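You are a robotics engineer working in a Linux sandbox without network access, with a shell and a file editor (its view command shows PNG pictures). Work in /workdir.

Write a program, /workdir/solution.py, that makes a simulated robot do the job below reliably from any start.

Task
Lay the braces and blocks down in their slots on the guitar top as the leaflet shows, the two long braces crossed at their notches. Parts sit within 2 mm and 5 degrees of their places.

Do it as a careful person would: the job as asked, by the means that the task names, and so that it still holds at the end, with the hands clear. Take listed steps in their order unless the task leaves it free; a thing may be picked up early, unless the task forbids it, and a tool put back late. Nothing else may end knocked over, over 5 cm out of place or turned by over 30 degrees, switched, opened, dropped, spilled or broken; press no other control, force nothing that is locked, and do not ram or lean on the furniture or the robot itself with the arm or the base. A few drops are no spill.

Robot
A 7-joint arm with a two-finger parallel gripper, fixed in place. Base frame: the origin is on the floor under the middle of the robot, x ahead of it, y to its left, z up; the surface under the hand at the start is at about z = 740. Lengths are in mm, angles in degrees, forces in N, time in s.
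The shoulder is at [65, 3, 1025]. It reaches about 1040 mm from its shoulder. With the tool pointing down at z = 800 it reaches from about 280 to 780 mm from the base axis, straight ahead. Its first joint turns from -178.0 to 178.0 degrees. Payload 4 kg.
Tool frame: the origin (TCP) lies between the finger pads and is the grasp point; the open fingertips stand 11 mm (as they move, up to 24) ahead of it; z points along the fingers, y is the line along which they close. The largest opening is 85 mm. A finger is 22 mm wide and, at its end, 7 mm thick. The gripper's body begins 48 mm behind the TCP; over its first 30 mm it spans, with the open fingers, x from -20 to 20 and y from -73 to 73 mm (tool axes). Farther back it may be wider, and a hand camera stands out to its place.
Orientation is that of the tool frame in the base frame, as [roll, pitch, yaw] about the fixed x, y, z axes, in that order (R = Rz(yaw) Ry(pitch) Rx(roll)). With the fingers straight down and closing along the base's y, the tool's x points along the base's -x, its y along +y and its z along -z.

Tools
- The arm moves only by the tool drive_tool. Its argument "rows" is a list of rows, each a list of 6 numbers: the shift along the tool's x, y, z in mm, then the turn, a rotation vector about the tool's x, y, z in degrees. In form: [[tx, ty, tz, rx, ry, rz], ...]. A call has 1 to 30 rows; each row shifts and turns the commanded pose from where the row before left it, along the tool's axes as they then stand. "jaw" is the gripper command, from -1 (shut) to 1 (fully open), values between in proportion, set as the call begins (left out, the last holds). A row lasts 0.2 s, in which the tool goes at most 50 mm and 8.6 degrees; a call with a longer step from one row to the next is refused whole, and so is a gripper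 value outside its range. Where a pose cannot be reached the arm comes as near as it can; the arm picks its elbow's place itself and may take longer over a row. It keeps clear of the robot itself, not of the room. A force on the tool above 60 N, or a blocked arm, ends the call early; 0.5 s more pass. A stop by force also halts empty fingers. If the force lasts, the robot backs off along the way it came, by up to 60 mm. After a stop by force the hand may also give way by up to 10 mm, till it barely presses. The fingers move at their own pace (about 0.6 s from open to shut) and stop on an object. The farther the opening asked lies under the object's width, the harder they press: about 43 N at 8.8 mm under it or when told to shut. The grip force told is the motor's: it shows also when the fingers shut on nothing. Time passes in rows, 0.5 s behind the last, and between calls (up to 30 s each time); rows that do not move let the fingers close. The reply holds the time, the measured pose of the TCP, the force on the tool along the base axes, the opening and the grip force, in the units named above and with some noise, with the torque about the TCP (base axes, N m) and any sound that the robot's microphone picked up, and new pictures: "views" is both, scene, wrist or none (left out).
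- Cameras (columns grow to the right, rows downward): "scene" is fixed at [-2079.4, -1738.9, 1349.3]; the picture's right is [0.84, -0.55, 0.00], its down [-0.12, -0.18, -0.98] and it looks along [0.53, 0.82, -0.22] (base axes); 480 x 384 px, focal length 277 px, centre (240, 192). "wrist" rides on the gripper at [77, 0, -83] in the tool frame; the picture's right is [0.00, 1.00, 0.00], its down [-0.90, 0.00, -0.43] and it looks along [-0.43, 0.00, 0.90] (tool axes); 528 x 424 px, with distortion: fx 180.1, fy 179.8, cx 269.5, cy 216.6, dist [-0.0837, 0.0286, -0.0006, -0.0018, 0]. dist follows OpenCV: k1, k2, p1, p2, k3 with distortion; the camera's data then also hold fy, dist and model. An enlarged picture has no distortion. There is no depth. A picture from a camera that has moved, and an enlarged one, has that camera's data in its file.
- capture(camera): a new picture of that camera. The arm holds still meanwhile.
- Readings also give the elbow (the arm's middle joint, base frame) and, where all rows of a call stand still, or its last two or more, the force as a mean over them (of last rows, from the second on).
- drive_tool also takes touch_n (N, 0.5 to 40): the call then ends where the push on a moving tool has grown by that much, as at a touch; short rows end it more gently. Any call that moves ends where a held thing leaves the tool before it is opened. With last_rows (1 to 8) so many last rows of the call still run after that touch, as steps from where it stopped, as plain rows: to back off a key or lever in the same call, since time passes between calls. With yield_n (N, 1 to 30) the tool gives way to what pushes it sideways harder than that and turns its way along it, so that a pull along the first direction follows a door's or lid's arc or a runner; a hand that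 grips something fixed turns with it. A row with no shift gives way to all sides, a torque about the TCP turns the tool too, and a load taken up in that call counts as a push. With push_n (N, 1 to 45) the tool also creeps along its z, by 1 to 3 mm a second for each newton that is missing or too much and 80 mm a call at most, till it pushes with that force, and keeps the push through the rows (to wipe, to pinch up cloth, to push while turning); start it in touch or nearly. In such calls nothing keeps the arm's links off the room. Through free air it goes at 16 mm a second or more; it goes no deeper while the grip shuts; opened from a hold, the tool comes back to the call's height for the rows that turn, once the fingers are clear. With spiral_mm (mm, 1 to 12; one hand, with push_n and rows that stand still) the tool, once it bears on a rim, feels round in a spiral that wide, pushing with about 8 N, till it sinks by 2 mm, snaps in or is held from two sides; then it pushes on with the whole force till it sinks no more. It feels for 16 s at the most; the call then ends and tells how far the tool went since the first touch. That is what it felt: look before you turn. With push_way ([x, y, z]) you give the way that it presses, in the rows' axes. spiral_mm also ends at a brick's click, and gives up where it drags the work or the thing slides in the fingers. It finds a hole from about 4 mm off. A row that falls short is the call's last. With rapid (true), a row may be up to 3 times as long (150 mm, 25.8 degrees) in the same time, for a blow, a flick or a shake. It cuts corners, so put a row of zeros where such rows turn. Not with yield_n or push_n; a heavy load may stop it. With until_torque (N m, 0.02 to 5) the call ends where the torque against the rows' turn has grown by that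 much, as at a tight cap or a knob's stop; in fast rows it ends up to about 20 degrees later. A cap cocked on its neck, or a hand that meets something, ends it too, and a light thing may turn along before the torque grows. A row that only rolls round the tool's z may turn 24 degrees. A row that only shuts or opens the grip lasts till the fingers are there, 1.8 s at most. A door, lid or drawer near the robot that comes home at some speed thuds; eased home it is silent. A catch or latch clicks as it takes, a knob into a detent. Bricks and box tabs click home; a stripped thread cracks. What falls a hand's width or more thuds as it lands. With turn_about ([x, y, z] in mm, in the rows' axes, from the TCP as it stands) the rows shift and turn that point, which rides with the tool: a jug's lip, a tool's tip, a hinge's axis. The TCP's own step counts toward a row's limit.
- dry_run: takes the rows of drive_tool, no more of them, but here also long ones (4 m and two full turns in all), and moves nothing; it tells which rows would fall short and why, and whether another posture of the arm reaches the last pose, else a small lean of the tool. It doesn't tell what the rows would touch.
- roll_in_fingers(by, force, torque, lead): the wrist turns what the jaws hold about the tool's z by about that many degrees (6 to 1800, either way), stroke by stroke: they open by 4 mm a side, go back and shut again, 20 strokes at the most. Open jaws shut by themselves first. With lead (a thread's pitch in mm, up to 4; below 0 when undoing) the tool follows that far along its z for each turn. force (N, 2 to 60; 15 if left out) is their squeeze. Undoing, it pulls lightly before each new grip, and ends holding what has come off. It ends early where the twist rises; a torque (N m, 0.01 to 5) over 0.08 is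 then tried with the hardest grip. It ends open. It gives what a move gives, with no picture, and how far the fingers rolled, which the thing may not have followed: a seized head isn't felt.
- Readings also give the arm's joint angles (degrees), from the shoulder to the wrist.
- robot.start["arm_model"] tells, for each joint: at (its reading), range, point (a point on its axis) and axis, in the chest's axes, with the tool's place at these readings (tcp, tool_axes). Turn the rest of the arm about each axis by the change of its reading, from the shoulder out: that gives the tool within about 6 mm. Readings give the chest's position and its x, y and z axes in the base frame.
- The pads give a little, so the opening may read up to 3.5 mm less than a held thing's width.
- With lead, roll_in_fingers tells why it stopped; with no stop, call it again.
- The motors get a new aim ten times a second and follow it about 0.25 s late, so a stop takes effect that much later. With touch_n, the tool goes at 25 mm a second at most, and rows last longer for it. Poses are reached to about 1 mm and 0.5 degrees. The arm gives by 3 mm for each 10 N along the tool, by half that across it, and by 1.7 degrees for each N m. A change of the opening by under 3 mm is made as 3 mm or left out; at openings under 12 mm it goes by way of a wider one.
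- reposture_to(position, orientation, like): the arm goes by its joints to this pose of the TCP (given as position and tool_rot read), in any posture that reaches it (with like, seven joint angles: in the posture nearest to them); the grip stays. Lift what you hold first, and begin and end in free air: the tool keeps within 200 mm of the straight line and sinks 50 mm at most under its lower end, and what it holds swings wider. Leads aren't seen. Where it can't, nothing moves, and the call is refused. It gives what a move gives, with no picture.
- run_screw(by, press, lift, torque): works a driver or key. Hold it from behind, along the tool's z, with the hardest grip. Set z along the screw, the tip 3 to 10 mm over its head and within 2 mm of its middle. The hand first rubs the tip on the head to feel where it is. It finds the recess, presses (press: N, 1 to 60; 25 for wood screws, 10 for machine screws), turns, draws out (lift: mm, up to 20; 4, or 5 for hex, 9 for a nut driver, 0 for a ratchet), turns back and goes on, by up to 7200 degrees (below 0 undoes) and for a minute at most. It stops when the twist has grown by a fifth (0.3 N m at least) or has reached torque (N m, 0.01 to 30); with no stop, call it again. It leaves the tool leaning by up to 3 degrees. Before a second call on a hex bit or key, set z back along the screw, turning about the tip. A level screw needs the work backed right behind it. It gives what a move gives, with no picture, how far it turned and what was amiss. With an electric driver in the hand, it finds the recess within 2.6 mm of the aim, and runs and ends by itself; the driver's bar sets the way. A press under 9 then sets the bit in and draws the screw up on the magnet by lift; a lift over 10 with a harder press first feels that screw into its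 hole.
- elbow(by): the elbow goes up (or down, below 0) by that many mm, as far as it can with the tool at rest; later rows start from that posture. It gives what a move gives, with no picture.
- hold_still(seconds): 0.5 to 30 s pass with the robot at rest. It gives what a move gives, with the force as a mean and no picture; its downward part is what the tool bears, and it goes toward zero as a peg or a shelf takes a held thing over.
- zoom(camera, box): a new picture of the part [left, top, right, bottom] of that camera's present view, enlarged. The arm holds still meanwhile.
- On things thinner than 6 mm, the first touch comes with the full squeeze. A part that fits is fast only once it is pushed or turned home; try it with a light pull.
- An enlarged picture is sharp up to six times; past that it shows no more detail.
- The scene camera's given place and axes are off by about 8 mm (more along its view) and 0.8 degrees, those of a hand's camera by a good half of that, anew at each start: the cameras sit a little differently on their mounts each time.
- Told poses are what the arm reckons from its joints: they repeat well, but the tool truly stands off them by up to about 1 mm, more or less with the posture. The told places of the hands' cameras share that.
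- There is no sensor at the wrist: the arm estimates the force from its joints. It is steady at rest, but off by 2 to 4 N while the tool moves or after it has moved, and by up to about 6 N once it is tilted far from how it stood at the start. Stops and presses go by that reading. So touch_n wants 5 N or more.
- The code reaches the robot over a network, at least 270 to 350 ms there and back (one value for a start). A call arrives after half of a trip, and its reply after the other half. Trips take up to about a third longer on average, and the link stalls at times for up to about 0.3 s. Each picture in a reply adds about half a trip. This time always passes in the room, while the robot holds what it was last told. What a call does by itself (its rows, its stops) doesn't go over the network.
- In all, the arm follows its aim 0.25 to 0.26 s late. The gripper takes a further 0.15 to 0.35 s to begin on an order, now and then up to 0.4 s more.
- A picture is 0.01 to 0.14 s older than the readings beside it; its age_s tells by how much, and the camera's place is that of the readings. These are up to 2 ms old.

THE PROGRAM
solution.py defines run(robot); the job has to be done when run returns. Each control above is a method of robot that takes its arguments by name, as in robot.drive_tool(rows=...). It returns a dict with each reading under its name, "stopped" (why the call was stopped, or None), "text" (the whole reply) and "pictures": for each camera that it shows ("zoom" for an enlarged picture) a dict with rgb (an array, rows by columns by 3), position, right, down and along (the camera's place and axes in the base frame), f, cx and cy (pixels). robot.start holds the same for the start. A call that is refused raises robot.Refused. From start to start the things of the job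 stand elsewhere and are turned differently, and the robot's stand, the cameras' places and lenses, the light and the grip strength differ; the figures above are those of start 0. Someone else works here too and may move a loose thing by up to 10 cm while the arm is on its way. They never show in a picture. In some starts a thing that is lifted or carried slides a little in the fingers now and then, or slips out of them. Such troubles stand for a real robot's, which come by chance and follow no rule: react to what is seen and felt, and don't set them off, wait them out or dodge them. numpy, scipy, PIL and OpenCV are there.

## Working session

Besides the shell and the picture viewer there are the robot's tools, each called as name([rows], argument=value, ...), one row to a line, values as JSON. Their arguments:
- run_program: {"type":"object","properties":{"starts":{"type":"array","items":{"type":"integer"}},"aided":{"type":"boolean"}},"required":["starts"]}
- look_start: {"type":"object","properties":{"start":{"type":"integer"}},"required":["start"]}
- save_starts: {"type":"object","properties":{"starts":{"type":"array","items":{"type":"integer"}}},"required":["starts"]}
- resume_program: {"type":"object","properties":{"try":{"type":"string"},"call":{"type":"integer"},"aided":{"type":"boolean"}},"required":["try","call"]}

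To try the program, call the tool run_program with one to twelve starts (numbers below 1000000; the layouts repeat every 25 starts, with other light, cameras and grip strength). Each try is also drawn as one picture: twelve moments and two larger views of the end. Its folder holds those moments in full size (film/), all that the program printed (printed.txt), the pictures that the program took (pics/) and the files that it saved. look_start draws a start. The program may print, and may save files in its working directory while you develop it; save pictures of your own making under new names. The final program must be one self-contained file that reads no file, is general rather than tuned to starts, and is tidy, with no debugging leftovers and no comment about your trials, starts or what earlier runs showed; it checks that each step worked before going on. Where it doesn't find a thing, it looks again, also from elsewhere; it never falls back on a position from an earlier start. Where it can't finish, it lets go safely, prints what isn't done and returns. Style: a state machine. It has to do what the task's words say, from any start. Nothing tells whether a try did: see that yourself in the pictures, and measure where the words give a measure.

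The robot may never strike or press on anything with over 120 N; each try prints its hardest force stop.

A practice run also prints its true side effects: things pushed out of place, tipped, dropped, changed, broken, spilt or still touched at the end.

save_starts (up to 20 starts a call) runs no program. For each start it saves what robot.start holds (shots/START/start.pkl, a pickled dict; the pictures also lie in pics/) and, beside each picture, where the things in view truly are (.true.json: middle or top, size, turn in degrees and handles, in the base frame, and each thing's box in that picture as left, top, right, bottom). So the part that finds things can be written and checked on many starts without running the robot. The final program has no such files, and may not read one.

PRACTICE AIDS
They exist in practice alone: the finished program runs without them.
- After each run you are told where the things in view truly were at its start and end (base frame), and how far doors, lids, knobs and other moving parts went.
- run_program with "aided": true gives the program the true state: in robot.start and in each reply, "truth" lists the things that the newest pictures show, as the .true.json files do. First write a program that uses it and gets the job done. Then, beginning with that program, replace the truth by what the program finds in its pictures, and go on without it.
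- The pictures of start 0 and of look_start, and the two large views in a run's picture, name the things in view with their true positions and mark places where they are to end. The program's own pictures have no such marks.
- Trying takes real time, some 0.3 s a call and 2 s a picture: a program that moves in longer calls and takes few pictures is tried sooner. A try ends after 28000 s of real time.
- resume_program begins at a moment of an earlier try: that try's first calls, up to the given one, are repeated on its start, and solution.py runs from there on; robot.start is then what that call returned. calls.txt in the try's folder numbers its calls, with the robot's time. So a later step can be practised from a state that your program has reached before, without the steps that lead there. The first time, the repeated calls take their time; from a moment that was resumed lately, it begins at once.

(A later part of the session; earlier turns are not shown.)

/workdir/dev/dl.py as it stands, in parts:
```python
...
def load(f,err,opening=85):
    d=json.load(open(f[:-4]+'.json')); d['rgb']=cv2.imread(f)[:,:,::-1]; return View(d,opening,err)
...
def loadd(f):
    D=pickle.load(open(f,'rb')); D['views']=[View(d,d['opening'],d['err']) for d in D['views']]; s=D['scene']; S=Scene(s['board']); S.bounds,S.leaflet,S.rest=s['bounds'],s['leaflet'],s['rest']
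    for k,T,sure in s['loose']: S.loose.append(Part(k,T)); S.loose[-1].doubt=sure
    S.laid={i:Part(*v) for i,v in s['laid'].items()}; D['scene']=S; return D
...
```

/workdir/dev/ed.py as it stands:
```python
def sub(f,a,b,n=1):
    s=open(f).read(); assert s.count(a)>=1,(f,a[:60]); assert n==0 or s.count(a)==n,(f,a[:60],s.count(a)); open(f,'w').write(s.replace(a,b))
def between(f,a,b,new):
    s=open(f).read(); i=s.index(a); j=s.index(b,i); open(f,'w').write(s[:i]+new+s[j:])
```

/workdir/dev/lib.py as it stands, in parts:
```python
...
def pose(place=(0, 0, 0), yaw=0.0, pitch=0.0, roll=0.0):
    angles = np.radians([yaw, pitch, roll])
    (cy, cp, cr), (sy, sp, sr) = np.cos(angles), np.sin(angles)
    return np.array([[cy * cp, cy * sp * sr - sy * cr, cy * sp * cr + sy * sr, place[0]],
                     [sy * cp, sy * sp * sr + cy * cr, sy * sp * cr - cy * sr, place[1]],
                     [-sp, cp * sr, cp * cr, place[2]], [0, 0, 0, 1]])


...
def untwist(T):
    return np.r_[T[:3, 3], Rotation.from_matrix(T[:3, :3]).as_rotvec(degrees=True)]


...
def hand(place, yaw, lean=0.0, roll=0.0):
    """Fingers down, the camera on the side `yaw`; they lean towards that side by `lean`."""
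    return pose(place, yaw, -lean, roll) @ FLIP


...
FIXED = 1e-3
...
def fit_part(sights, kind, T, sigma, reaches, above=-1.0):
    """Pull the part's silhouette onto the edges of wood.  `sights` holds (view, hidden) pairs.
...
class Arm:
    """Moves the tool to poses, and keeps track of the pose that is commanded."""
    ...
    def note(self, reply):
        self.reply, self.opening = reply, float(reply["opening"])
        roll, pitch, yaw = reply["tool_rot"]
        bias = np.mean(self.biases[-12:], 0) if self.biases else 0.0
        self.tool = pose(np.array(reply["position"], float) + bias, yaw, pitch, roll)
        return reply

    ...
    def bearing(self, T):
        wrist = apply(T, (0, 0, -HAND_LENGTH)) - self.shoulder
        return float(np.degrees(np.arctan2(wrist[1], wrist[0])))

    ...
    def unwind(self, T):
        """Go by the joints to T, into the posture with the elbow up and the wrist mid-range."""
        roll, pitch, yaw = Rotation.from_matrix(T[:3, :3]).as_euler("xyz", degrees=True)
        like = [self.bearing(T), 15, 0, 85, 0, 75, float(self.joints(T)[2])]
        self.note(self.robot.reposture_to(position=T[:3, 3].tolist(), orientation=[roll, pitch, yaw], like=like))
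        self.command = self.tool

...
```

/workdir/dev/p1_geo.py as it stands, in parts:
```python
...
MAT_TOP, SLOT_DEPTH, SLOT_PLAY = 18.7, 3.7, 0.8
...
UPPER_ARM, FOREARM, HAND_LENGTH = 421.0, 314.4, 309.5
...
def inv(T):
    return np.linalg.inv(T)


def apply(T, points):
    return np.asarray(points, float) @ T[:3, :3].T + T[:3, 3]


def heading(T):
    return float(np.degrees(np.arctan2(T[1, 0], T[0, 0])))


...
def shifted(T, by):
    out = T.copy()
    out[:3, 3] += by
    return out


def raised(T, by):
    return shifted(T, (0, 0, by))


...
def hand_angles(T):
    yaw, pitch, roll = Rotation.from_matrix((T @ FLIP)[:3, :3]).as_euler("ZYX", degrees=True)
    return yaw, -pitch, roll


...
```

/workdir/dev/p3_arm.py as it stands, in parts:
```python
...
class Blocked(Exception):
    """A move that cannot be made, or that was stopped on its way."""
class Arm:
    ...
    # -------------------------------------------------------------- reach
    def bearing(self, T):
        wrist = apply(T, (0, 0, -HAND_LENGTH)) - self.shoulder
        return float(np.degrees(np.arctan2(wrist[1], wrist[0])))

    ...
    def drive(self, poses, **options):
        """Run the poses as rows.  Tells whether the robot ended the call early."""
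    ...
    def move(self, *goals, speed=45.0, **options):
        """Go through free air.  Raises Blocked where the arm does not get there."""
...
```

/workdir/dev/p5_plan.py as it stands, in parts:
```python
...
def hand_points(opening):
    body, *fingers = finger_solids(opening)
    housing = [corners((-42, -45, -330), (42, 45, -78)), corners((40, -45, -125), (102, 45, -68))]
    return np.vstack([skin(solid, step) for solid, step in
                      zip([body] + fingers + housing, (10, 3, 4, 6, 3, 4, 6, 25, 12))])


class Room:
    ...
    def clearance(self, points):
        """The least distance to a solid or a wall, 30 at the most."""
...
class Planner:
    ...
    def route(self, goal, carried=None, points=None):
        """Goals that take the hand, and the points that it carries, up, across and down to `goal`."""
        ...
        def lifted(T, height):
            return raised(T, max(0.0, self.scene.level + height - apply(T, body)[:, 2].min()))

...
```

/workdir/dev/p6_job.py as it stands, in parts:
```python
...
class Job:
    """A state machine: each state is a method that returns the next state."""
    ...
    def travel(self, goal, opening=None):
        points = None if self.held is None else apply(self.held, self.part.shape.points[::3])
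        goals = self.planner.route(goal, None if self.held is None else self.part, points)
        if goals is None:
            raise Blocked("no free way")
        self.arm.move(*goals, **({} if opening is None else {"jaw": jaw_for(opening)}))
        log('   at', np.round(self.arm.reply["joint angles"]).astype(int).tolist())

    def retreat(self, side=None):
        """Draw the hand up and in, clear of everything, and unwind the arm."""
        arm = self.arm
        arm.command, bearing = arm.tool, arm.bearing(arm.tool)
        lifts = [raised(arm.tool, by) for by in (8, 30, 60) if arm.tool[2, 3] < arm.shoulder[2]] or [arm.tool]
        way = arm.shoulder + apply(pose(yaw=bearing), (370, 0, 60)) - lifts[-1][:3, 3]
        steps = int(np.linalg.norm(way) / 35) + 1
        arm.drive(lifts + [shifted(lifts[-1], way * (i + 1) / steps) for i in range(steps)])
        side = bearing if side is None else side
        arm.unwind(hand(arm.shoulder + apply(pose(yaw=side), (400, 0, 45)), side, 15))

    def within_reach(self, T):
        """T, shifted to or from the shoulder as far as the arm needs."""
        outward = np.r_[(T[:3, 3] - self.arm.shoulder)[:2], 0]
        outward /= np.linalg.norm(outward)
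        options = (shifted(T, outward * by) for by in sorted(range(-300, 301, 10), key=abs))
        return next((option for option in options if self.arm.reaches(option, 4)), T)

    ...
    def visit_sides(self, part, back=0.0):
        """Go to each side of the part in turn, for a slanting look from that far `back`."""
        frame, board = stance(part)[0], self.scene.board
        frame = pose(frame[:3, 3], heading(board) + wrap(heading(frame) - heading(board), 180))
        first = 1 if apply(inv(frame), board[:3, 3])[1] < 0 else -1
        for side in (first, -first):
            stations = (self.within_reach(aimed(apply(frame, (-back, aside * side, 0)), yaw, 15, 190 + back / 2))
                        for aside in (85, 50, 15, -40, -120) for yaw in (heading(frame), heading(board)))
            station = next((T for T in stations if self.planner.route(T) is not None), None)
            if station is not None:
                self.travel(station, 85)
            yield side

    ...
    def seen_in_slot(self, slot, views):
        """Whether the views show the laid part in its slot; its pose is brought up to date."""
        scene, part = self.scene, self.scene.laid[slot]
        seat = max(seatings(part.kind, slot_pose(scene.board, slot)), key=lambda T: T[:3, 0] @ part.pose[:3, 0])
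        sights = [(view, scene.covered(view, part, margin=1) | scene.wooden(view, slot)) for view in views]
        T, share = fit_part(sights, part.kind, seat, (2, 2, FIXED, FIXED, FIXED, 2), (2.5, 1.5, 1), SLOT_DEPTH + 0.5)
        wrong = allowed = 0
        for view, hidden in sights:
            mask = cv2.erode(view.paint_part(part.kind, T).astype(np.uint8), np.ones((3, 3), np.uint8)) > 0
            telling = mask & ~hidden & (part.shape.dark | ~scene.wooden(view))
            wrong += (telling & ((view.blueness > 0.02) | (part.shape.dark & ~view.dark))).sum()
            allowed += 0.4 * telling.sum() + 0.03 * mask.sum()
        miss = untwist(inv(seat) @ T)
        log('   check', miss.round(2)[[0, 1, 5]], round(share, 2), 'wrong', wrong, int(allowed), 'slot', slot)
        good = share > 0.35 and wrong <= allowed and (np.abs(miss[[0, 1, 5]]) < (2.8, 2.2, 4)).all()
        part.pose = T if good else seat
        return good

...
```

```bash
cd /workdir/dev; cat p5_plan.py; cat devlog.py lg.sh dl.py ed.py; ./lg.sh 023_start3 . 200 | head -60
```

```text
# ------------------------------------------------------------------ room for the hand
ABOVE, HOVER, MOST_LEAN = 70.0, 32.0, 68.0
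PAD = np.array([(x, 0, -z) for x in np.arange(-10.5, 11) for z in np.arange(0.25, 24, 0.5)])


def skin(points, step):
    """Points about `step` apart on the hull of these points."""
    found = []
    for a, b, c in points[ConvexHull(points).simplices]:
        count = int(max(np.linalg.norm(b - a), np.linalg.norm(c - a), np.linalg.norm(c - b)) / step) + 1
        weights = np.array([(i, j, count - i - j) for i in range(count + 1) for j in range(count + 1 - i)])
        found.append(weights @ np.array([a, b, c]) / count)
    found = np.vstack([points] + found)
    return np.vstack([points, found[np.unique(np.floor(found / step), axis=0, return_index=True)[1]]])


@functools.lru_cache(maxsize=None)
def hand_points(opening):
    body, *fingers = finger_solids(opening)
    housing = [corners((-42, -45, -330), (42, 45, -78)), corners((40, -45, -125), (102, 45, -68))]
    return np.vstack([skin(solid, step) for solid, step in
                      zip([body] + fingers + housing, (10, 3, 4, 6, 3, 4, 6, 25, 12))])


class Room:
    """The scene's solids, for asking how far points keep off them."""

    def __init__(self, scene, *without, mat=True):
        self.scene = scene
        solids = [s for i, s in enumerate(scene.fixtures()) if mat or i not in (1, 2)]
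        solids += scene.rest_bars() + [part.solid() for part in scene.parts(*without)]
        self.solids = [(s.min(0) - 30, s.max(0) + 30, np.unique(ConvexHull(s).equations.round(5), axis=0))
                       for s in solids]
        self.to_board = inv(scene.board)

    def clearance(self, points):
        """The least distance to a solid or a wall, 30 at the most."""
        least = min(30.0, *(self.scene.bounds[1] - apply(self.to_board, points)[:, :2].max(0)))
        lowest, highest = points.min(0), points.max(0)
        for low, high, planes in self.solids:
            if (lowest < high).all() and (highest > low).all():
                near = points[((points > low) & (points < high)).all(1)]
                least = (near @ planes[:, :3].T + planes[:, 3]).max(1).min(initial=least)
        return least

    def around_hand(self, T, opening):
        return self.clearance(apply(T, hand_points(round(opening))))


# ------------------------------------------------------------------ ways to take and lay a part
# `lean` and `roll` are those of the hand as it sets the part down.
Grasp = collections.namedtuple("Grasp", "tool opening width axis lean roll purpose")
Stroke = collections.namedtuple("Stroke", "start end arc")
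LAY, MOVE, TURN = "lay in its slot", "move into the open", "turn onto its foot"


def seatings(kind, T):
    """The poses in which a part of this kind is as good as at T."""
    shape = SHAPES[kind]
    step = 360 if kind in (LOWER, UPPER) else 90 if shape.length == shape.width else 180
    return [T @ pose(yaw=turn) for turn in range(0, 360, step)]


def stance(part):
    """A frame under the part's middle with z upwards, and the part's axes along its x, y and z."""
    turn = part.pose[:3, :3]
    up = int(np.abs(turn[2]).argmax())
    axes = [axis for axis in range(3) if axis != up] + [up]
    frame = np.eye(4)
    frame[:3, 0], frame[:3, 2] = turn[:, axes[0]], turn[:, up] * np.sign(turn[2, up])
    frame[:3, 1] = np.cross(frame[:3, 2], frame[:3, 0])
    frame[:3, 3] = part.middle - frame[:3, 2] * part.shape.size[up] / 2
    return frame, axes


def rights(part, frame):
    """Whether a quarter turn that brings the frame's x upwards gets the part nearer to its foot."""
    before, after = part.pose[2, 2], frame[:3, 0] @ part.pose[:3, 2]
    return after > before + 0.5 if part.shape.scalloped else abs(after) > 0.5


def is_level(part):
    return np.abs(part.pose[2, :3]).max() > 0.995


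class Planner:
    """Chooses grasps, ways and places that the arm reaches and that touch nothing."""

    def __init__(self, arm, scene):
        self.arm, self.scene = arm, scene

    def workable(self, T):
        return self.arm.reaches(T, 1) and self.arm.reaches(raised(T, ABOVE), 1)

    def laying(self, part, held, seat, width, room=None):
        """The best seat for a part that is held so, with its cost; None if the hand does not fit."""
        room, options = room or Room(self.scene, part, mat=False), []
        for T in seatings(part.kind, seat):
            tool = T @ inv(held)
            lowest = apply(tool, hand_points(round(width)))[:, 2].min() - self.scene.level
            if tool[2, 2] < -0.85 and lowest > SLOT_FLOOR + 0.4 and self.workable(tool):
                gap = room.around_hand(tool, width + RELEASE)
                if gap > 0.5:
                    spin = self.arm.joints(tool)[2]
                    options.append((3 * max(0, 3.5 - gap) + max(0, MAT_TOP - lowest) + (spin / 110) ** 2, T))
        return min(options, key=lambda option: option[0], default=None)

    def holds(self, part, purpose):
        """Ways to hold the part, as (cost, closing axis, frame, top, tips' height, lean, roll, skew)."""
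        frame, axes = stance(part)
        shape, height = part.shape, part.shape.size[axes[2]]
        for turn in (0, 180, 90, 270):
            along, across = axes[:2] if turn % 180 == 0 else axes[1::-1]
            span, width = shape.size[[along, across]]
            if width > 70 or (shape.scalloped and axes[2] == 2 and across == 0):
                continue
            best, best_lean, reach = 0.0, 0, max(span / 2 - 8, 5)
            if purpose == LAY:
                lows = {max(SLOT_DEPTH + 0.7, height - d) if height > 5 else 1.0
                        for d in (min(0.62 * height, 19), 0.42 * height, 4.0)}
                best, reach = 42.0 if span > 250 else 0.0, 25 if span > 100 else 0.15 * span
                tilts = [(lean, 0, 0) for lean in (0, 6, -6, 12, -12, 18, 24)
                         if abs(lean) < 2.2 * height and (across == 1 or span == width)]
            elif purpose == TURN:
                lows, best, best_lean, reach = {max(1.0, height - 20)}, max(0.0, 9.5 - span / 2), MOST_LEAN - 90, 1
                tilts = [(lean, 0, 0) for lean in (0, -11, -22) if rights(part, frame @ pose(yaw=turn))
                         and -lean < 3.5 * (height - 7) + 1 and MOST_LEAN - lean > np.degrees(np.arctan2(span, height)) + 10]
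            else:
                lows = {max(1.0, height - 22), max(1.0, 0.45 * height), max(1.0, height - 4.0)}
                reach = max(shape.rise[0, 0] - FINGER_HALF, 1) if shape.scalloped and across == 2 else reach
                tilts = list(itertools.product((0, 10, -10, 20, -20, 30, 40), (0, 7, -7, 14, -14), (0, 20, -20, 35, -35)))
            for offset, low, (lean, roll, skew) in itertools.product(
                    best + reach * np.array([0, 0.3, -0.3, 0.6, -0.6, 1, -1]), lows, tilts):
                top = height if axes[2] != 2 or along else shape.top(offset)
                if top - low - (width + 11) * abs(np.sin(np.radians(roll))) > 2.5:
                    cost = (3 * abs(offset - best) / reach + 5 * (low - min(lows)) / height
                            + ((lean - best_lean) / 10) ** 2 + (roll / 4) ** 2 + (skew / 9) ** 2)
                    yield cost, across, frame @ pose(yaw=turn) @ pose((offset, 0, 0)), top, low, lean, roll, skew

    def grasp(self, part, purpose, seat=None):
        """The cost of the best grasp for this purpose, and the grasp; None if there is no room for one."""
        room, at_slot, best = Room(self.scene, part), Room(self.scene, part, mat=False), (np.inf, None)
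        for cost, axis, frame, top, low, lean, roll, skew in sorted(self.holds(part, purpose), key=lambda h: h[0]):
            if cost >= best[0]:
                break
            width = part.shape.size[axis]
            tool = hand((0, 0, 0), skew, lean, roll) @ pose((0, 0, -tip_length(width)))
            if not self.arm.reaches(frame @ raised(tool, low), -15):
                continue
            span = width / np.cos(np.radians(skew)) + 2 * FINGER_HALF * abs(np.tan(np.radians(skew)))
            for play in (6.0, 3.5, 2.0):
                opening = max(span + 2 * play, 12.0)
                lowest = min(apply(tool, hand_points(round(o)))[:, 2].min() for o in (width, min(opening, 85)))
                T = raised(tool, low - lowest)
                pad = apply(T, PAD + (0, 0, tip_length(width)))
                T = frame @ shifted(T, -np.r_[pad[pad[:, 2] < top].mean(0)[:2], 0])
                fits = opening <= 85 and apply(T, hand_points(round(width)))[:, 2].min() > self.scene.level + 0.5
                gap = room.around_hand(T, opening) if fits and self.workable(T) else -1
                total = cost + 2.5 * max(0, 4 - gap) + (6 - play) + (self.arm.joints(T)[2] / 110) ** 2
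                if gap > 0.7 and total < best[0]:
                    laying = self.laying(part, inv(T) @ part.pose, seat, width, at_slot) if purpose == LAY else (0,)
                    if laying is not None and total + laying[0] < best[0]:
                        best = total + laying[0], Grasp(T, opening, width, axis,
                                                        MOST_LEAN if purpose == TURN else lean, roll / 2, purpose)
        return best

    def hover(self, part, held, seat):
        """The hand's pose beside the slot in which the camera has the part against plain ground."""
        room, options = Room(self.scene, part), []
        seen = part.shape.points[apply(held, part.shape.points)[:, 0] > -FINGER_HALF]
        ahead = apply(held, seen)[:, 0]
        for along, side, aside in itertools.product((0, 8, -8, 16, -16), (1, -1), (10, 16, 22, 28)):
            T = raised(seat, HOVER) @ pose((along, side * (part.shape.width + aside), 0))
            tool, points = T @ inv(held), apply(T, seen)
            eye = apply(tool, CAMERA_PLACE)
            behind = eye + (points - eye) * (self.scene.level + MAT_TOP - eye[2]) / (points[:, 2:] - eye[2])
            plain = np.minimum(self.scene.plain(behind), 5.0)
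            if self.arm.reaches(tool) and room.clearance(points) > 8:
                worth = 2 * plain[ahead > ahead.max() - 2].mean() + plain.mean()
                options.append((worth - (abs(along) + aside) / 20, tool))
        return max(options, key=lambda option: option[0], default=(0, raised(seat, ABOVE) @ inv(held)))[1]

    def on_rim(self, part, held, seat, width):
        """Where the part is to rest on the mat first: a little aside, or turned about its notch."""
        level = raised(seat, SLOT_DEPTH)
        if part.kind == UPPER:
            return level @ pose((NOTCH_AT, 0, 0), -3) @ pose((-NOTCH_AT, 0, 0))
        room = Room(self.scene, part, mat=False)

        def worth(T):
            gaps = room.around_hand(T @ inv(held), width), room.clearance(apply(raised(T, -0.2), part.shape.points))
            return min(*gaps, 2.5) - np.linalg.norm(T[:2, 3] - self.scene.board[:2, 3]) / 20

        return max((level @ pose((0, aside, 0)) for aside in (2.6, -2.6)), key=worth)

    def walls(self, lengths):
        """Frames at the foot of the board's side edges, that far from a corner, x pointing outwards."""
        return [self.scene.board @ pose((end * (BOARD_HALF[0] - length), BOARD_SHIFT + side * BOARD_HALF[1], 0), 90 * side)
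                for length, end, side in itertools.product(lengths, (1, -1), (1, -1))]

    def places(self, part, held, grasp):
        """The hand's poses, but for their height, that may do for setting the part down; the best first."""
        scene, here, options = self.scene, self.arm.tool, []
        facing = (hand((0, 0, 0), 0, grasp.lean, grasp.roll) @ held)[:3, 2]
        if part.shape.scalloped and part.shape.length > 70 and abs(facing[2]) < 0.5:
            for wall in self.walls((25, 60, 100)):
                tool = hand((0, 0, 0), heading(wall) - np.degrees(np.arctan2(facing[1], facing[0])), grasp.lean, grasp.roll)
                yield shifted(tool, apply(wall, (26, 0, 0)) - (tool @ held)[:3, 3]), 15.0
            return
        for x, y, turn in itertools.product(range(-140, 400, 30), range(-540, 541, 30), range(-120, 121, 30)):
            tool = hand(apply(scene.board, (x, y, 0)), heading(scene.board) + turn, grasp.lean, grasp.roll)
            if 370 < np.linalg.norm((tool[:3, 3] - self.arm.shoulder)[:2]) < 660 and abs(y) > BOARD_HALF[1] + 30:
                outwards = (tool @ held)[:3, 2] @ scene.board[:3, 0]
                options.append((np.linalg.norm((tool - here)[:2, 3]) + abs(wrap(hand_angles(tool)[0] - hand_angles(here)[0]))
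                                - 300 * outwards + 2 * max(0, abs(turn) - 90), tool))
        options.sort(key=lambda option: option[0])
        yield from ((tool, margin) for margin in (29.0, 15.0) for _, tool in options)

    def free_place(self, part, held, grasp, avoid):
        """The hand's pose for setting the part down: in the open, or by the board if it is to be rolled up."""
        room, scene = Room(self.scene, part), self.scene
        points = apply(held, part.shape.points[::3])
        solid = np.vstack([apply(held, part.shape.vertices), hand_points(round(grasp.width))])
        for tool, margin in self.places(part, held, grasp):
            tool = raised(tool, scene.level - apply(tool, solid)[:, 2].min())
            if (self.workable(tool) and all(np.linalg.norm((tool[:3, 3] - other)[:2]) > 70 for other in avoid)
                    and (apply(room.to_board @ tool, points)[:, :2] > scene.bounds[0] + 25).all()
                    and room.clearance(apply(tool, points)) > margin
                    and room.around_hand(tool, min(grasp.width + RELEASE, 85)) > margin / 8
                    and self.route(raised(tool, 25), part, points) is not None):
                return tool
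        return None

    def best_stroke(self, part, options):
        """Of (worth, stroke) pairs, the best one that the shut hand has room for."""
        room, good = Room(self.scene, part), []
        for worth, stroke in options:
            gaps = [room.around_hand(T, 0) for T in stroke[:2]]
            if gaps[0] > 2 and gaps[1] > 0.5 and all(self.workable(T) for T in stroke[:2]):
                good.append((worth + 3 * min(gaps[0], 5) - abs(self.arm.joints(stroke.start)[2]) / 100, stroke))
        return max(good, key=lambda option: option[0], default=(0, None))[1]

    def nudge(self, part):
        """A slanting push on the part's end that swings it into the open."""
        frame, axes = stance(part)
        length, width = part.shape.size[axes[:2]]
        x, y, tip = length / 2 + FINGER_HALF + 3, width / 2 + FINGER_THICK - 5, tip_length(0)
        return self.best_stroke(part, (
            (way, Stroke(frame @ hand((end * x, side * y, tip), turn),
                         frame @ hand((end * (x - 3 - way), side * (y + way), tip + 1.5), turn), []))
            for turn, end, side, way in itertools.product((0, 180), (1, -1), (1, -1), (22, 16, 11, 7))))

    def tipping(self, part):
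        """A push that topples a part that stands tall, or rolls a flat one up against the board's edge."""
        room, (frame, axes), options = Room(self.scene, part), stance(part), []
        width, height = part.shape.size[axes[1:]]
        for side, turn in itertools.product((frame @ pose(yaw=yaw) for yaw in (90, 270)), (0, 180)):
            if not rights(part, side):
                continue
            way, angles = 0.0, np.radians(np.arange(0, 91, 7.5))
            if width > height:
                gaps = [apply(inv(wall), side[:3, 3])[0] - width / 2 for wall in self.walls((0,))
                        if wall[:3, 0] @ side[:3, 0] > 0.96]
                if not gaps or not -2 < gaps[0] < 35 or abs(apply(room.to_board, side[:3, 3])[0]) > BOARD_HALF[0] - 15:
                    continue
                way = gaps[0] + 4
                arc = [(3 * sin + width * (cos - 1) - 1.2, 0, (width - 2.5) * sin + (height - 3) * (cos - 1))
                       for sin, cos in zip(np.sin(angles), np.cos(angles))]
            else:
                if room.clearance(apply(side @ pose((-height - width, 0, 0)) @ inv(side), part.solid())) < 5:
                    continue
                arc = [(width * (cos - 1) - (height - 3) * sin, 0, (width + 1) * sin + (height - 3) * (cos - 1))
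                       for sin, cos in zip(np.sin(angles[:9]), np.cos(angles[:9]))]
            x, tip = width / 2 + FINGER_HALF, tip_length(0)
            options.append((0, Stroke(side @ hand((x + 7, 0, tip), turn), side @ hand((x - way, 0, tip + height - 3), turn),
                                      np.array(arc) @ side[:3, :3].T)))
        return self.best_stroke(part, options)

    def route(self, goal, carried=None, points=None):
        """Goals that take the hand, and the points that it carries, up, across and down to `goal`."""
        room, here = Room(self.scene, carried), self.arm.tool
        body = np.vstack([hand_points(round(self.arm.opening))] + ([] if points is None else [points]))

        def lifted(T, height):
            return raised(T, max(0.0, self.scene.level + height - apply(T, body)[:, 2].min()))

        def drawn_in(T, by):
            return shifted(T, -by * self.scene.board[:3, 0])

        best = (-np.inf, None)
        for back, height in itertools.product((0, 80, 160), (48, 66, 110)):
            ends = [lifted(here, height), lifted(goal, height)]
            vias = [drawn_in(T, min(back, max(0.0, apply(room.to_board, T[:3, 3])[0]))) for T in ends]
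            goals = [ends[0]] + (vias if back else []) + [ends[1]]
            poses = self.arm.path(goals[1:], 22.0, goals[0], 4.0)
            if all(self.arm.reaches(T, -6) for T in poses):
                gap = min(room.clearance(apply(T, body)) for T in poses)
                if gap > best[0]:
                    best = gap, goals + [goal]
                if gap > 14:
                    break
        return best[1] if best[0] > 3 else None


# ---- dev
import pickle as _pk, time as _tm
_N=[0]; _JOB=[]
def _pic(v):
    M=v.tool@MOUNT
    return dict(rgb=v.rgb.astype(np.uint8),f=v.focal[0],cx=v.centre[0]+.5,cy=v.centre[1]+.5,position=M[:3,3],right=M[:3,0],down=M[:3,1],along=M[:3,2],opening=v.opening,err=untwist(inv(M)@v.camera))
def _scene(S):
    return dict(board=S.board,bounds=S.bounds,leaflet=S.leaflet,rest=S.rest,loose=[(p.kind,p.pose,p.doubt) for p in S.loose],laid={k:(p.kind,p.pose) for k,p in S.laid.items()})
def _tr(J,d):
    if 'held' not in d or not d['truth']: return ''
    m=J.part.middle; t=min(d['truth'],key=lambda t:np.linalg.norm(m-t['centre']))
    return f" truth {((t['centre']-m)@J.arm.tool[:3,:3]).round(1)} {wrap(t['yaw']-heading(J.part.pose),180):.0f} tilt {t.get('tilt')}"
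def log(*a,dump=None):
    J=_JOB[0]; tag=''
    if dump:
        _N[0]+=1; d=dict(dump); d['views']=[_pic(v) for v in d['views']]; d['scene']=_scene(d['scene']); d['truth']=J.arm.last_truth
        tag=f' #{_N[0]}'+_tr(J,d); _pk.dump(d,open(f'd{_N[0]:03d}.pkl','wb'))
    with np.printoptions(suppress=True,linewidth=200), open('log.txt','a') as f: print(f"{J.arm.reply['time_s']:6.1f}",*a,tag,file=f)
def run(robot):
    J=Job(robot); _JOB.append(J); J.arm.last_truth=None; z=robot.zoom
    class R:
        def __getattr__(s,k): return getattr(robot,k)
        def zoom(s,**k):
            r=z(**k); J.arm.last_truth=r.get('truth'); return r
    J.arm.robot=R()
    J.run()
#!/bin/sh
# usage: lg.sh run [pattern]
grep -vE "   at |state (choose|approach|grip|carry|rest_on_rim|lower|release|press_home|check)" /workdir/runs/$1/log.txt | grep -E "${2:-.}" | sed 's/array(//g; s/  */ /g; s/stopped in row \([0-9]*\): the force on the tool changed.*/touch\1/' | cut -c1-${3:-130}
from lib import *
import json,glob,pickle
def load(f,err,opening=85):
    d=json.load(open(f[:-4]+'.json')); d['rgb']=cv2.imread(f)[:,:,::-1]; return View(d,opening,err)
def draw(v,kind,T,im=None,col=(255,0,255),k=1):
    im=cv2.resize(v.rgb.astype(np.uint8)[:,:,::-1],None,fx=k,fy=k,interpolation=cv2.INTER_CUBIC) if im is None else im
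    for f in SHAPES[kind].faces: cv2.polylines(im,[np.rint(((v.project(apply(T,f))+.5)*k-.5)*16).astype(np.int32)],True,col,1,cv2.LINE_AA,4)
    return im
def sheet(ims,n,path='../pics/a.png',size=None):
    if size: ims=[cv2.resize(i,size,interpolation=cv2.INTER_AREA) for i in ims]
    ims=list(ims)+[ims[0]*0]*(-len(ims)%n); cv2.imwrite(path,np.vstack([np.hstack(ims[i:i+n]) for i in range(0,len(ims),n)]))
def truth(s):
    th={}
    for c in ('scene','wrist'):
        for t in json.load(open(f'../shots/{s%25}/pics/000_{c}.true.json'))['things']: th[(t['name'],tuple(t['centre']))]=t
    return list(th.values())
def loadd(f):
    D=pickle.load(open(f,'rb')); D['views']=[View(d,d['opening'],d['err']) for d in D['views']]; s=D['scene']; S=Scene(s['board']); S.bounds,S.leaflet,S.rest=s['bounds'],s['leaflet'],s['rest']
    for k,T,sure in s['loose']: S.loose.append(Part(k,T)); S.loose[-1].doubt=sure
    S.laid={i:Part(*v) for i,v in s['laid'].items()}; D['scene']=S; return D
def bgr(v): return v.rgb.astype(np.uint8)[:,:,::-1].copy()
def edge(im,m,col=(255,0,255)): cv2.drawContours(im,cv2.findContours(m.astype(np.uint8),cv2.RETR_LIST,1)[0],-1,col,1); return im
def crop(v,im,P,r,size=300):
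    c=v.project(np.array(P,float)); return cv2.resize(cv2.getRectSubPix(im,(2*r,2*r),tuple(map(float,c))),(size,size),interpolation=cv2.INTER_CUBIC)
log=lambda *a,**k:None
def sub(f,a,b,n=1):
    s=open(f).read(); assert s.count(a)>=1,(f,a[:60]); assert n==0 or s.count(a)==n,(f,a[:60],s.count(a)); open(f,'w').write(s.replace(a,b))
def between(f,a,b,new):
    s=open(f).read(); i=s.index(a); j=s.index(b,i); open(f,'w').write(s[:i]+new+s[j:])
 0.0 state find_template 
 9.7 state calibrate 
 41.7 level 739.7859819634658 [ 2.45 -2.86 0.89 -0.27 -0.73 0.25] 
 41.7 state survey 
 64.8 found 16 [] #1
 64.8 SLOT 0 flat strip cost 0.5 [28, 16, 1, 0, 0] lay [ 0. -0. -0.] 
 86.8 look [-0.39 -0.42 -0.09] 1.0 #2
 94.3 down [-0.2 0.18 -0.32 -0. 0.3 0.02] None 
 96.2 grip 0.0 33.0 [0.0, 1.7, -0.2] 
 100.1 state survey 
 128.4 found 16 ['flat s 1.00'] #3
 128.4 state examine 
 137.4 examined [('flat strip', [ 0., -0., 1.]), [ 1., 0., -0.]))] #4
 137.4 SLOT 0 flat strip cost 1.2 [28, 16, 1, -6, 0] lay [180. -6. 0.] 
 137.4 TROUBLE no free way 
 137.4 state recover 
 137.4 opening 85.2 [-141. 575. 850.] 
 143.9 TROUBLE it found no way there; nothing moved 
 143.9 state recover 
 143.9 opening 85.2 [-105. 331. 1086.] 
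 146.3 TROUBLE it found no way there; nothing moved 
 146.3 state recover 
 146.3 opening 85.2 [-176. 287. 1084.] 
 148.4 TROUBLE it found no way there; nothing moved 
 148.4 state recover 
 148.4 opening 85.2 [-230. 229. 1086.] 
 150.3 TROUBLE it found no way there; nothing moved 
 150.3 state recover 
 150.3 opening 85.2 [-243. 209. 1086.] 
 151.9 TROUBLE it found no way there; nothing moved 
 151.9 state recover 
 151.9 opening 85.2 [-243. 209. 1086.] 
 153.6 TROUBLE it found no way there; nothing moved 
 153.6 state recover 
 153.6 opening 85.2 [-243. 209. 1086.] 
 155.2 TROUBLE it found no way there; nothing moved 
 155.2 state recover 
 155.2 opening 85.2 [-243. 209. 1086.] 
 156.8 TROUBLE it found no way there; nothing moved 
 156.8 state recover 
 156.8 opening 85.2 [-243. 209. 1086.] 
 158.5 TROUBLE it found no way there; nothing moved 
 158.5 state recover 
 158.5 opening 85.2 [-243. 209. 1086.] 
 160.1 TROUBLE it found no way there; nothing moved 
 160.1 state recover 
 160.1 opening 85.2 [-243. 209. 1086.] 
 161.8 TROUBLE it found no way there; nothing moved 
 161.8 state recover 
 161.8 opening 85.2 [-243. 209. 1086.] 
 163.4 TROUBLE it found no way there; nothing moved 
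 163.4 state recover 
```

```bash
cd /workdir/dev; sed -n 1,45p ../runs/023_start3/log.txt | cut -c1-200; tail -22 ../runs/023_start3/calls.txt | cut -c1-250; python3 -c "
import pickle,numpy as np
from dl import *
D=loadd('../runs/023_start3/d004.pkl'); S=D['scene']; print(S.board.round(2), heading(S.board), S.bounds); print([(p.kind,apply(inv(S.board),p.middle).round(),round(heading(p.pose)-heading(S.board))) for p in S.loose if p.kind=='flat strip'])
for v in D['views']: print(v.tool[:3,3], hand_angles(v.tool))
s=pickle.load(open('../shots/3/start.pkl','rb')); print(s['chest position'], s['arm_model'])
"
```

```text
   0.0 state find_template 
   9.7 state calibrate 
  41.7 level 739.7859819634658 [ 2.45 -2.86  0.89 -0.27 -0.73  0.25] 
  41.7 state survey 
  64.8 found 16 []  #1
  64.8 state choose 
  64.8 SLOT 0 flat strip cost 0.5 [28, 16, 1, 0, 0] lay  [ 0. -0. -0.] 
  64.8 state approach 
  86.8    at [85, 55, -30, 65, 26, 66, 61] 
  86.8    look [-0.39 -0.42 -0.09] 1.0  #2
  94.3    down [-0.2   0.18 -0.32 -0.    0.3   0.02] None 
  94.3 state grip 
  96.2    grip 0.0 33.0 [0.0, 1.7, -0.2] 
 100.1 state survey 
 104.9    at [27, 27, 1, 89, -1, 62, 19] 
 128.4 found 16 ['flat s 1.00']  #3
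 128.4 state choose 
 128.4 state examine 
 135.2    at [113, 44, -9, 81, 26, 54, -90] 
 137.4    at [112, 48, -9, 73, 26, 57, -86] 
 137.4 examined [('flat strip', array([ 0., -0.,  1.]), array([ 1.,  0., -0.]))]  #4
 137.4 state choose 
 137.4 SLOT 0 flat strip cost 1.2 [28, 16, 1, -6, 0] lay  [180.  -6.   0.] 
 137.4 state approach 
 137.4 TROUBLE no free way 
 137.4 state recover 
 137.4    opening 85.2 [-141.  575.  850.] 
 143.9 TROUBLE it found no way there; nothing moved 
 143.9 state recover 
 143.9    opening 85.2 [-105.  331. 1086.] 
 146.3 TROUBLE it found no way there; nothing moved 
 146.3 state recover 
 146.3    opening 85.2 [-176.  287. 1084.] 
 148.4 TROUBLE it found no way there; nothing moved 
 148.4 state recover 
 148.4    opening 85.2 [-230.  229. 1086.] 
 150.3 TROUBLE it found no way there; nothing moved 
 150.3 state recover 
 150.3    opening 85.2 [-243.  209. 1086.] 
 151.9 TROUBLE it found no way there; nothing moved 
 151.9 state recover 
 151.9    opening 85.2 [-243.  209. 1086.] 
 153.6 TROUBLE it found no way there; nothing moved 
 153.6 state recover 
 153.6    opening 85.2 [-243.  209. 1086.] 
55 123.1 s zoom
56 125.4 s drive_tool
57 125.8 s zoom
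58 128.4 s drive_tool
59 128.8 s zoom
60 135.2 s drive_tool
61 135.6 s zoom
62 137.4 s drive_tool
63 137.8 s zoom
64 143.9 s drive_tool
65 146.3 s drive_tool
66 148.4 s drive_tool
67 150.3 s drive_tool
68 151.9 s drive_tool
69 153.6 s drive_tool
70 155.2 s drive_tool
71 156.8 s drive_tool
72 158.5 s drive_tool
73 160.1 s drive_tool
74 161.8 s drive_tool
75 163.4 s drive_tool
76 165.1 s drive_tool
[[ 7.1000e-01 -7.1000e-01  0.0000e+00  3.6830e+02]
 [ 7.1000e-01  7.1000e-01  0.0000e+00  3.4340e+02]
 [ 0.0000e+00  0.0000e+00  1.0000e+00  7.3979e+02]
 [ 0.0000e+00  0.0000e+00  0.0000e+00  1.0000e+00]] 44.89688112024121 [[-205.5 -595. ]
 [ 493.5  602. ]]
[('flat strip', array([-87., 542.,   4.]), 132)]
[-142.98763978  539.39486385  848.07663328] (np.float64(45.06163156440877), np.float64(15.128179838885725), np.float64(-0.018443340562876373))
[-140.84969756  575.09003319  850.16450852] (np.float64(45.072742645296806), np.float64(15.141487861337529), np.float64(-0.03226437947385231))
[0.1, 0.1, 1024.9] {'at': [-0.27, 14.92, -35.92, 92.62, 9.02, 75.4, 142.96], 'range': [[-175.0, 175.0], [-126.0, 126.0], [-175.0, 175.0], [2.0, 145.0], [-175.0, 175.0], [-117.0, 117.0], [-175.0, 175.0]], 'point': [[60.0, 0.0, -128.4], [60.0, -5.4, 0.0], [114.1, -12.0, 203.3], [164.7, -7.1, 407.5], [322.2, 119.5, 355.9], [403.9, 181.3, 329.1], [403.8, 181.3, 161.7]], 'axis': [[0.0, 0.0, 1.0], [0.0048, 1.0, 0.0], [-0.2575, 0.0012, -0.9663], [-0.563, 0.8125, 0.1511], [-0.7727, -0.5824, 0.2525], [-0.602, 0.7985, -0.0006], [0.0, 0.0007, 1.0]], 'slides': [False, False, False, False, False, False, False], 'tcp': [403.8, 181.2, 19.6], 'tool_axes': [[-1.0, 0.0005, 0.0], [0.0005, 1.0, -0.0007], [0.0, -0.0007, -1.0]]}
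```

```bash
cd /workdir/dev; cat mk.sh; cat lib.py > ../solution.py; cat >> ../solution.py <<'EOF'

def run(robot):
    arm = Arm.__new__(Arm); arm.robot = robot; arm.biases = []; arm.shoulder = np.array([60.1,0.1,1024.9]); arm.note(robot.start); arm.command = arm.tool
    print(robot.start["joint angles"], arm.tool[:3,3], hand_angles(arm.tool))
    b = arm.bearing(arm.tool)
    for side, r, z in ((b,400,45),(b,450,45),(b,400,100),(b-15,400,45),(b-30,400,45),(b-45,400,45),(b-60,400,45)):
        T = hand(arm.shoulder + apply(pose(yaw=side), (r, 0, z)), side, 15)
        d = untwist(inv(arm.tool) @ T)
        print(round(side), r, z, robot.dry_run(rows=[d.tolist()])["text"][:300])
        try:
            arm.unwind(T); print('OK', arm.reply["joint angles"]); break
        except robot.Refused as e:
            print('refused', e)
EOF
ls ../runs/023_start3 | head -30
```

```text
cd /workdir/dev; cat p1_geo.py p2_vis.py p2b_fit.py p3_arm.py p4_scene.py $(ls p5_plan.py p6_job.py 2>/dev/null) > lib.py
cat lib.py devlog.py > ../solution.py
calls.txt
d001.pkl
d002.pkl
d003.pkl
d004.pkl
film
film.png
log.txt
pics
printed.txt
solution.py
```

resume_program(try="023_start3", call=64)

```text
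start 3: the program ran to its end; ended at 155 s after 10 calls; force stops 0; side effects: none; picture: runs/024_start3/film.png
truly, at the start (base frame, mm): long lower brace middle [161.0, 498.0, 748.0], turned 43.0 degrees; long upper brace middle [576.0, 153.0, 748.0], turned 48.0 degrees; thick brace middle [174.0, 584.0, 749.0], turned 39.0 degrees; tone bar middle [575.0, -36.0, 747.0], turned 14.0 degrees; tone bar middle [739.0, 10.0, 747.0], turned -90.0 degrees; short brace middle [532.0, 11.0, 745.0], turned 59.0 degrees; short brace middle [633.0, 113.0, 745.0], turned 60.0 degrees; short brace middle [677.0, 175.0, 745.0], turned 32.0 degrees; neck block middle [818.0, 256.0, 760.0], turned 171.0 degrees; tail block middle [676.0, 96.0, 760.0], turned 48.0 degrees; square cleat middle [262.0, 174.0, 743.0], turned 46.0 degrees
truly, at the end (base frame, mm): long lower brace middle [161.0, 498.0, 748.0], turned 43.0 degrees; long upper brace middle [576.0, 153.0, 748.0], turned 48.0 degrees; thick brace middle [174.0, 584.0, 749.0], turned 39.0 degrees; tone bar middle [739.0, 10.0, 747.0], turned -90.0 degrees; short brace middle [52.0, 549.0, 745.0], turned 50.0 degrees; short brace middle [633.0, 113.0, 745.0], turned 60.0 degrees; short brace middle [144.0, 666.0, 745.0], turned 12.0 degrees; short brace middle [677.0, 175.0, 745.0], turned 32.0 degrees; short brace middle [244.0, 706.0, 745.0], turned 58.0 degrees; flat strip middle [-77.0, 666.0, 744.0], turned -3.0 degrees; neck block middle [818.0, 256.0, 760.0], turned 171.0 degrees; tail block middle [676.0, 96.0, 760.0], turned 48.0 degrees; bridge plate middle [40.0, 481.0, 752.0], turned 44.0 degrees; plate rest middle [40.0, 481.0, 745.0], turned 44.0 degrees
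[70.6, 32.6, -94.9, 93.6, 45.6, 97.5, -120.9] [-105.1  329.8 1085.6] (np.float64(45.0), np.float64(15.29999999999999), np.float64(0.10000000000000014))
129 400 45 every row is in reach
refused it found no way there; nothing moved
129 450 45 every row is in reach
refused it found no way there; nothing moved
129 400 100 every row is in reach
refused it found no way there; nothing moved
114 400 45 every row is in reach
refused it found no way there; nothing moved
99 400 45 every row is in reach
OK [82.4, 2.6, -17.4, 101.7, 1.1, 60.7, -1.1]
```

```bash
cd /workdir/dev; cat > e1.py <<'EOF'
from ed import *
f='p6_job.py'
sub(f,'''        T, share = fit_part(sights, part.kind, seat, (2, 2, FIXED, FIXED, FIXED, 2), (2.5, 1.5, 1), SLOT_DEPTH + 0.5)''',
'''        T, share = fit_part(sights, part.kind, seat, (2, 2, FIXED, FIXED, FIXED, 2), (2.5, 1.5, 1), SLOT_DEPTH + 0.2)''')
between(f,'    def retreat(self','    def within_reach','''    def retreat(self, side=None):
        """Draw the hand up and in, clear of everything, and unwind the arm towards the template."""
        arm = self.arm
        arm.command, bearing = arm.tool, arm.bearing(arm.tool, 0)
        lifts = [raised(arm.tool, by) for by in (8, 30, 60) if arm.tool[2, 3] < arm.shoulder[2]] or [arm.tool]
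        way = arm.shoulder + apply(pose(yaw=bearing), (370, 0, 60)) - lifts[-1][:3, 3]
        steps = int(np.linalg.norm(way) / 35) + 1
        arm.drive(lifts + [shifted(lifts[-1], way * (i + 1) / steps) for i in range(steps)])
        if side is None:
            side = bearing if self.scene is None else arm.bearing(self.scene.board, 0)
        rest = hand(arm.shoulder + apply(pose(yaw=side), (400, 0, 45)), side, 15)
        try:
            arm.unwind(rest)
        except self.robot.Refused:
            arm.move(rest)

''')
sub(f,'''        goals = self.planner.route(goal, None if self.held is None else self.part, points)
        if goals is None:
            raise Blocked("no free way")
''','''        goals = self.planner.route(goal, None if self.held is None else self.part, points, opening)
        if goals is None:
            raise Blocked("no free way")
''')
sub(f,'''self.planner.route(T) is not None), None)''','''self.planner.route(T, opening=85) is not None), None)''')
f='p3_arm.py'
sub(f,'''    def bearing(self, T):
        wrist = apply(T, (0, 0, -HAND_LENGTH)) - self.shoulder
''','''    def bearing(self, T, back=HAND_LENGTH):
        """The side, seen from the shoulder, on which the wrist lies, or a point that far behind T."""
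        wrist = apply(T, (0, 0, -back)) - self.shoulder
''')
f='p5_plan.py'
sub(f,'def route(self, goal, carried=None, points=None):','def route(self, goal, carried=None, points=None, opening=None):')
sub(f,'''        body = np.vstack([hand_points(round(self.arm.opening))] + ([] if points is None else [points]))
''','''        body = np.vstack([hand_points(round(opening or self.arm.opening))] + ([] if points is None else [points]))
''')
sub(f,'''        return best[1] if best[0] > 3 else None''','''        at_ends = min(room.clearance(apply(lifted(T, 48), body)) for T in (here, goal))
        return best[1] if best[0] > np.clip(at_ends - 1.5, 0, 3) else None''')
EOF
python3 e1.py; sh mk.sh; cat > t40.py <<'EOF'
import sys,lib
from dl import *
lib.log=lambda *a,**k: print(*a)
for a in sys.argv[1:]:
    r,n=a.split(':'); D=loadd(f'../runs/{r}/d{int(n):03d}.pkl'); J=Job.__new__(Job); J.scene=D['scene']; print(a, J.seen_in_slot(D['slot'],D['views']))
EOF
python3 t40.py 023_start14:13 023_start14:14 023_start14:5 023_start14:9; for s in 1 6 7 8 12 13; do ./lg.sh 023_start$s 'seen|check' | head -8; done
```

```text
   check [ 0.41 -0.01 -0.31] 0.89 wrong 143 8256 slot 2
023_start14:13 True
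   check [ 0.05  0.07 -0.09] 1.0 wrong 189 2183 slot 2
023_start14:14 True
   check [0.85 0.19 0.01] 1.0 wrong 0 359 slot 0
023_start14:5 True
   check [-0.82 -0.49 -0.22] 0.94 wrong 430 3420 slot 1
023_start14:9 True
 117.8 seen #5
 117.8 check [ 0.26 0.08 -0.17] 0.98 wrong 0 368 slot 0 
 155.8 seen #9
 155.8 check [-1.27 -0.16 -0.2 ] 0.96 wrong 485 3342 slot 1 
 189.8 seen #13
 189.8 check [-0. 0. 0.] 0.0 wrong 351 8154 slot 2 
 199.9 seen #14
 199.9 check [-0. 0. 0.] 0.0 wrong 29 2601 slot 2 
 143.4 seen #6
 143.4 check [0.36 0.05 0.01] 1.0 wrong 0 288 slot 0 
 182.6 seen #10
 182.6 check [-0.62 -0.01 -0.32] 0.96 wrong 290 3939 slot 1 
 216.6 seen #14
 216.6 check [ 0. -0. -0.] 0.0 wrong 1 5802 slot 2 
 226.9 seen #15
 226.9 check [ 0. -0. -0.] 0.0 wrong 35 2322 slot 2 
 144.2 seen #6
 144.2 check [-0.39 0.16 -0.07] 1.0 wrong 0 307 slot 0 
 182.4 seen #10
 182.4 check [-1.71 -0.25 0.17] 0.96 wrong 827 4101 slot 1 
 215.9 seen #14
 215.9 check [-0. 0. 0.] 0.0 wrong 140 5949 slot 2 
 226.1 seen #15
 226.1 check [-0. 0. 0.] 0.0 wrong 194 2414 slot 2 
 149.0 seen #6
 149.0 check [ 0.48 -0.05 0.07] 1.0 wrong 0 275 slot 0 
 187.3 seen #10
 187.3 check [-0.94 0.02 0.13] 0.96 wrong 496 3753 slot 1 
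 221.3 seen #14
 221.3 check [ 0. 0. -0.] 0.0 wrong 243 5845 slot 2 
 231.5 seen #15
 231.5 check [ 0. 0. -0.] 0.0 wrong 188 2259 slot 2 
 139.9 seen #6
 139.9 check [-0.99 -0.07 -0.15] 0.98 wrong 0 272 slot 0 
 177.3 seen #10
 177.3 check [-1.19 -0.58 -0.4 ] 0.96 wrong 514 3791 slot 1 
 210.7 seen #14
 210.7 check [-0. -0. -0.] 0.0 wrong 861 5832 slot 2 
 220.8 seen #15
 220.8 check [-0. -0. -0.] 0.0 wrong 37 2264 slot 2 
 120.4 seen #5
 120.4 check [0.6 0.1 0.21] 1.0 wrong 0 271 slot 0 
 159.3 seen #9
 159.3 check [ 1.24 0.37 -0.51] 0.96 wrong 586 4062 slot 1 
 193.0 seen #13
 193.0 check [0. 0. 0.] 0.0 wrong 58 5844 slot 2 
 203.3 seen #14
 203.3 check [0. 0. 0.] 0.0 wrong 50 2434 slot 2 
```

run_program(starts=[14,3], aided=true)

```text
start 14: the program ran to its end; ended at 778 s after 430 calls; force stops 0; side effects: none; picture: runs/025_start14/film.png
truly, at the start (base frame, mm): long lower brace middle [451.0, 360.0, 748.0], turned 0.0 degrees; long upper brace middle [470.0, -195.0, 748.0], turned -2.0 degrees; thick brace middle [502.0, 389.0, 749.0], turned 0.0 degrees; tone bar middle [355.0, -392.0, 747.0], turned 65.0 degrees; tone bar middle [607.0, -416.0, 747.0], turned 16.0 degrees; short brace middle [389.0, -242.0, 745.0], turned 32.0 degrees; short brace middle [489.0, -250.0, 745.0], turned 11.0 degrees; short brace middle [554.0, -241.0, 745.0], turned 1.0 degrees; neck block middle [566.0, -307.0, 760.0], turned 9.0 degrees; tail block middle [490.0, -306.0, 760.0], turned 3.0 degrees; square cleat middle [423.0, -309.0, 743.0], turned -82.0 degrees; bracing leaflet middle [768.0, -17.0, 873.0], turned -93.0 degrees
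truly, at the end (base frame, mm): long lower brace middle [463.0, 74.0, 763.0], turned -48.0 degrees; long upper brace middle [442.0, 74.0, 763.0], turned -132.0 degrees; thick brace middle [453.0, 220.0, 764.0], turned 0.0 degrees; tone bar middle [449.0, -61.0, 762.0], turned 156.0 degrees; tone bar middle [470.0, -27.0, 762.0], turned -24.0 degrees; short brace middle [350.0, 23.0, 760.0], turned -42.0 degrees; short brace middle [555.0, 23.0, 760.0], turned 42.0 degrees; short brace middle [505.0, 184.0, 760.0], turned 90.0 degrees; short brace middle [524.0, 61.0, 760.0], turned 42.0 degrees; short brace middle [401.0, 184.0, 760.0], turned 90.0 degrees; short brace middle [381.0, 61.0, 760.0], turned -42.0 degrees; flat strip middle [453.0, 244.0, 759.0], turned 0.0 degrees; neck block middle [453.0, 272.0, 775.0], turned 0.0 degrees; tail block middle [453.0, -107.0, 775.0], turned 0.0 degrees; bridge plate middle [452.0, 20.0, 757.0], turned 0.0 degrees; square cleat middle [391.0, -81.0, 758.0], turned -135.0 degrees
All braces and blocks lie in their slots.

start 3: the program ran to its end; ended at 906 s after 488 calls; force stops 0; side effects: none; picture: runs/025_start3/film.png
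truly, at the start (base frame, mm): long lower brace middle [161.0, 498.0, 748.0], turned 43.0 degrees; long upper brace middle [576.0, 153.0, 748.0], turned 48.0 degrees; thick brace middle [174.0, 584.0, 749.0], turned 39.0 degrees; tone bar middle [575.0, -36.0, 747.0], turned 14.0 degrees; tone bar middle [739.0, 10.0, 747.0], turned -90.0 degrees; short brace middle [532.0, 11.0, 745.0], turned 59.0 degrees; short brace middle [633.0, 113.0, 745.0], turned 60.0 degrees; short brace middle [677.0, 175.0, 745.0], turned 32.0 degrees; neck block middle [818.0, 256.0, 760.0], turned 171.0 degrees; tail block middle [676.0, 96.0, 760.0], turned 48.0 degrees; square cleat middle [262.0, 174.0, 743.0], turned 46.0 degrees
truly, at the end (base frame, mm): long lower brace middle [381.0, 344.0, 763.0], turned -3.0 degrees; long upper brace middle [367.0, 330.0, 763.0], turned -87.0 degrees; thick brace middle [271.0, 441.0, 764.0], turned 45.0 degrees; tone bar middle [458.0, 278.0, 762.0], turned 21.0 degrees; tone bar middle [467.0, 239.0, 762.0], turned -159.0 degrees; short brace middle [332.0, 278.0, 760.0], turned 3.0 degrees; short brace middle [332.0, 452.0, 760.0], turned 135.0 degrees; short brace middle [483.0, 374.0, 760.0], turned 87.0 degrees; short brace middle [434.0, 379.0, 760.0], turned 87.0 degrees; short brace middle [259.0, 380.0, 760.0], turned 135.0 degrees; short brace middle [337.0, 228.0, 760.0], turned 3.0 degrees; flat strip middle [254.0, 457.0, 759.0], turned -135.0 degrees; neck block middle [234.0, 477.0, 775.0], turned -135.0 degrees; tail block middle [502.0, 210.0, 775.0], turned 45.0 degrees; bridge plate middle [412.0, 299.0, 757.0], turned 45.0 degrees; square cleat middle [440.0, 184.0, 758.0], turned 0.0 degrees
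All braces and blocks lie in their slots.
```

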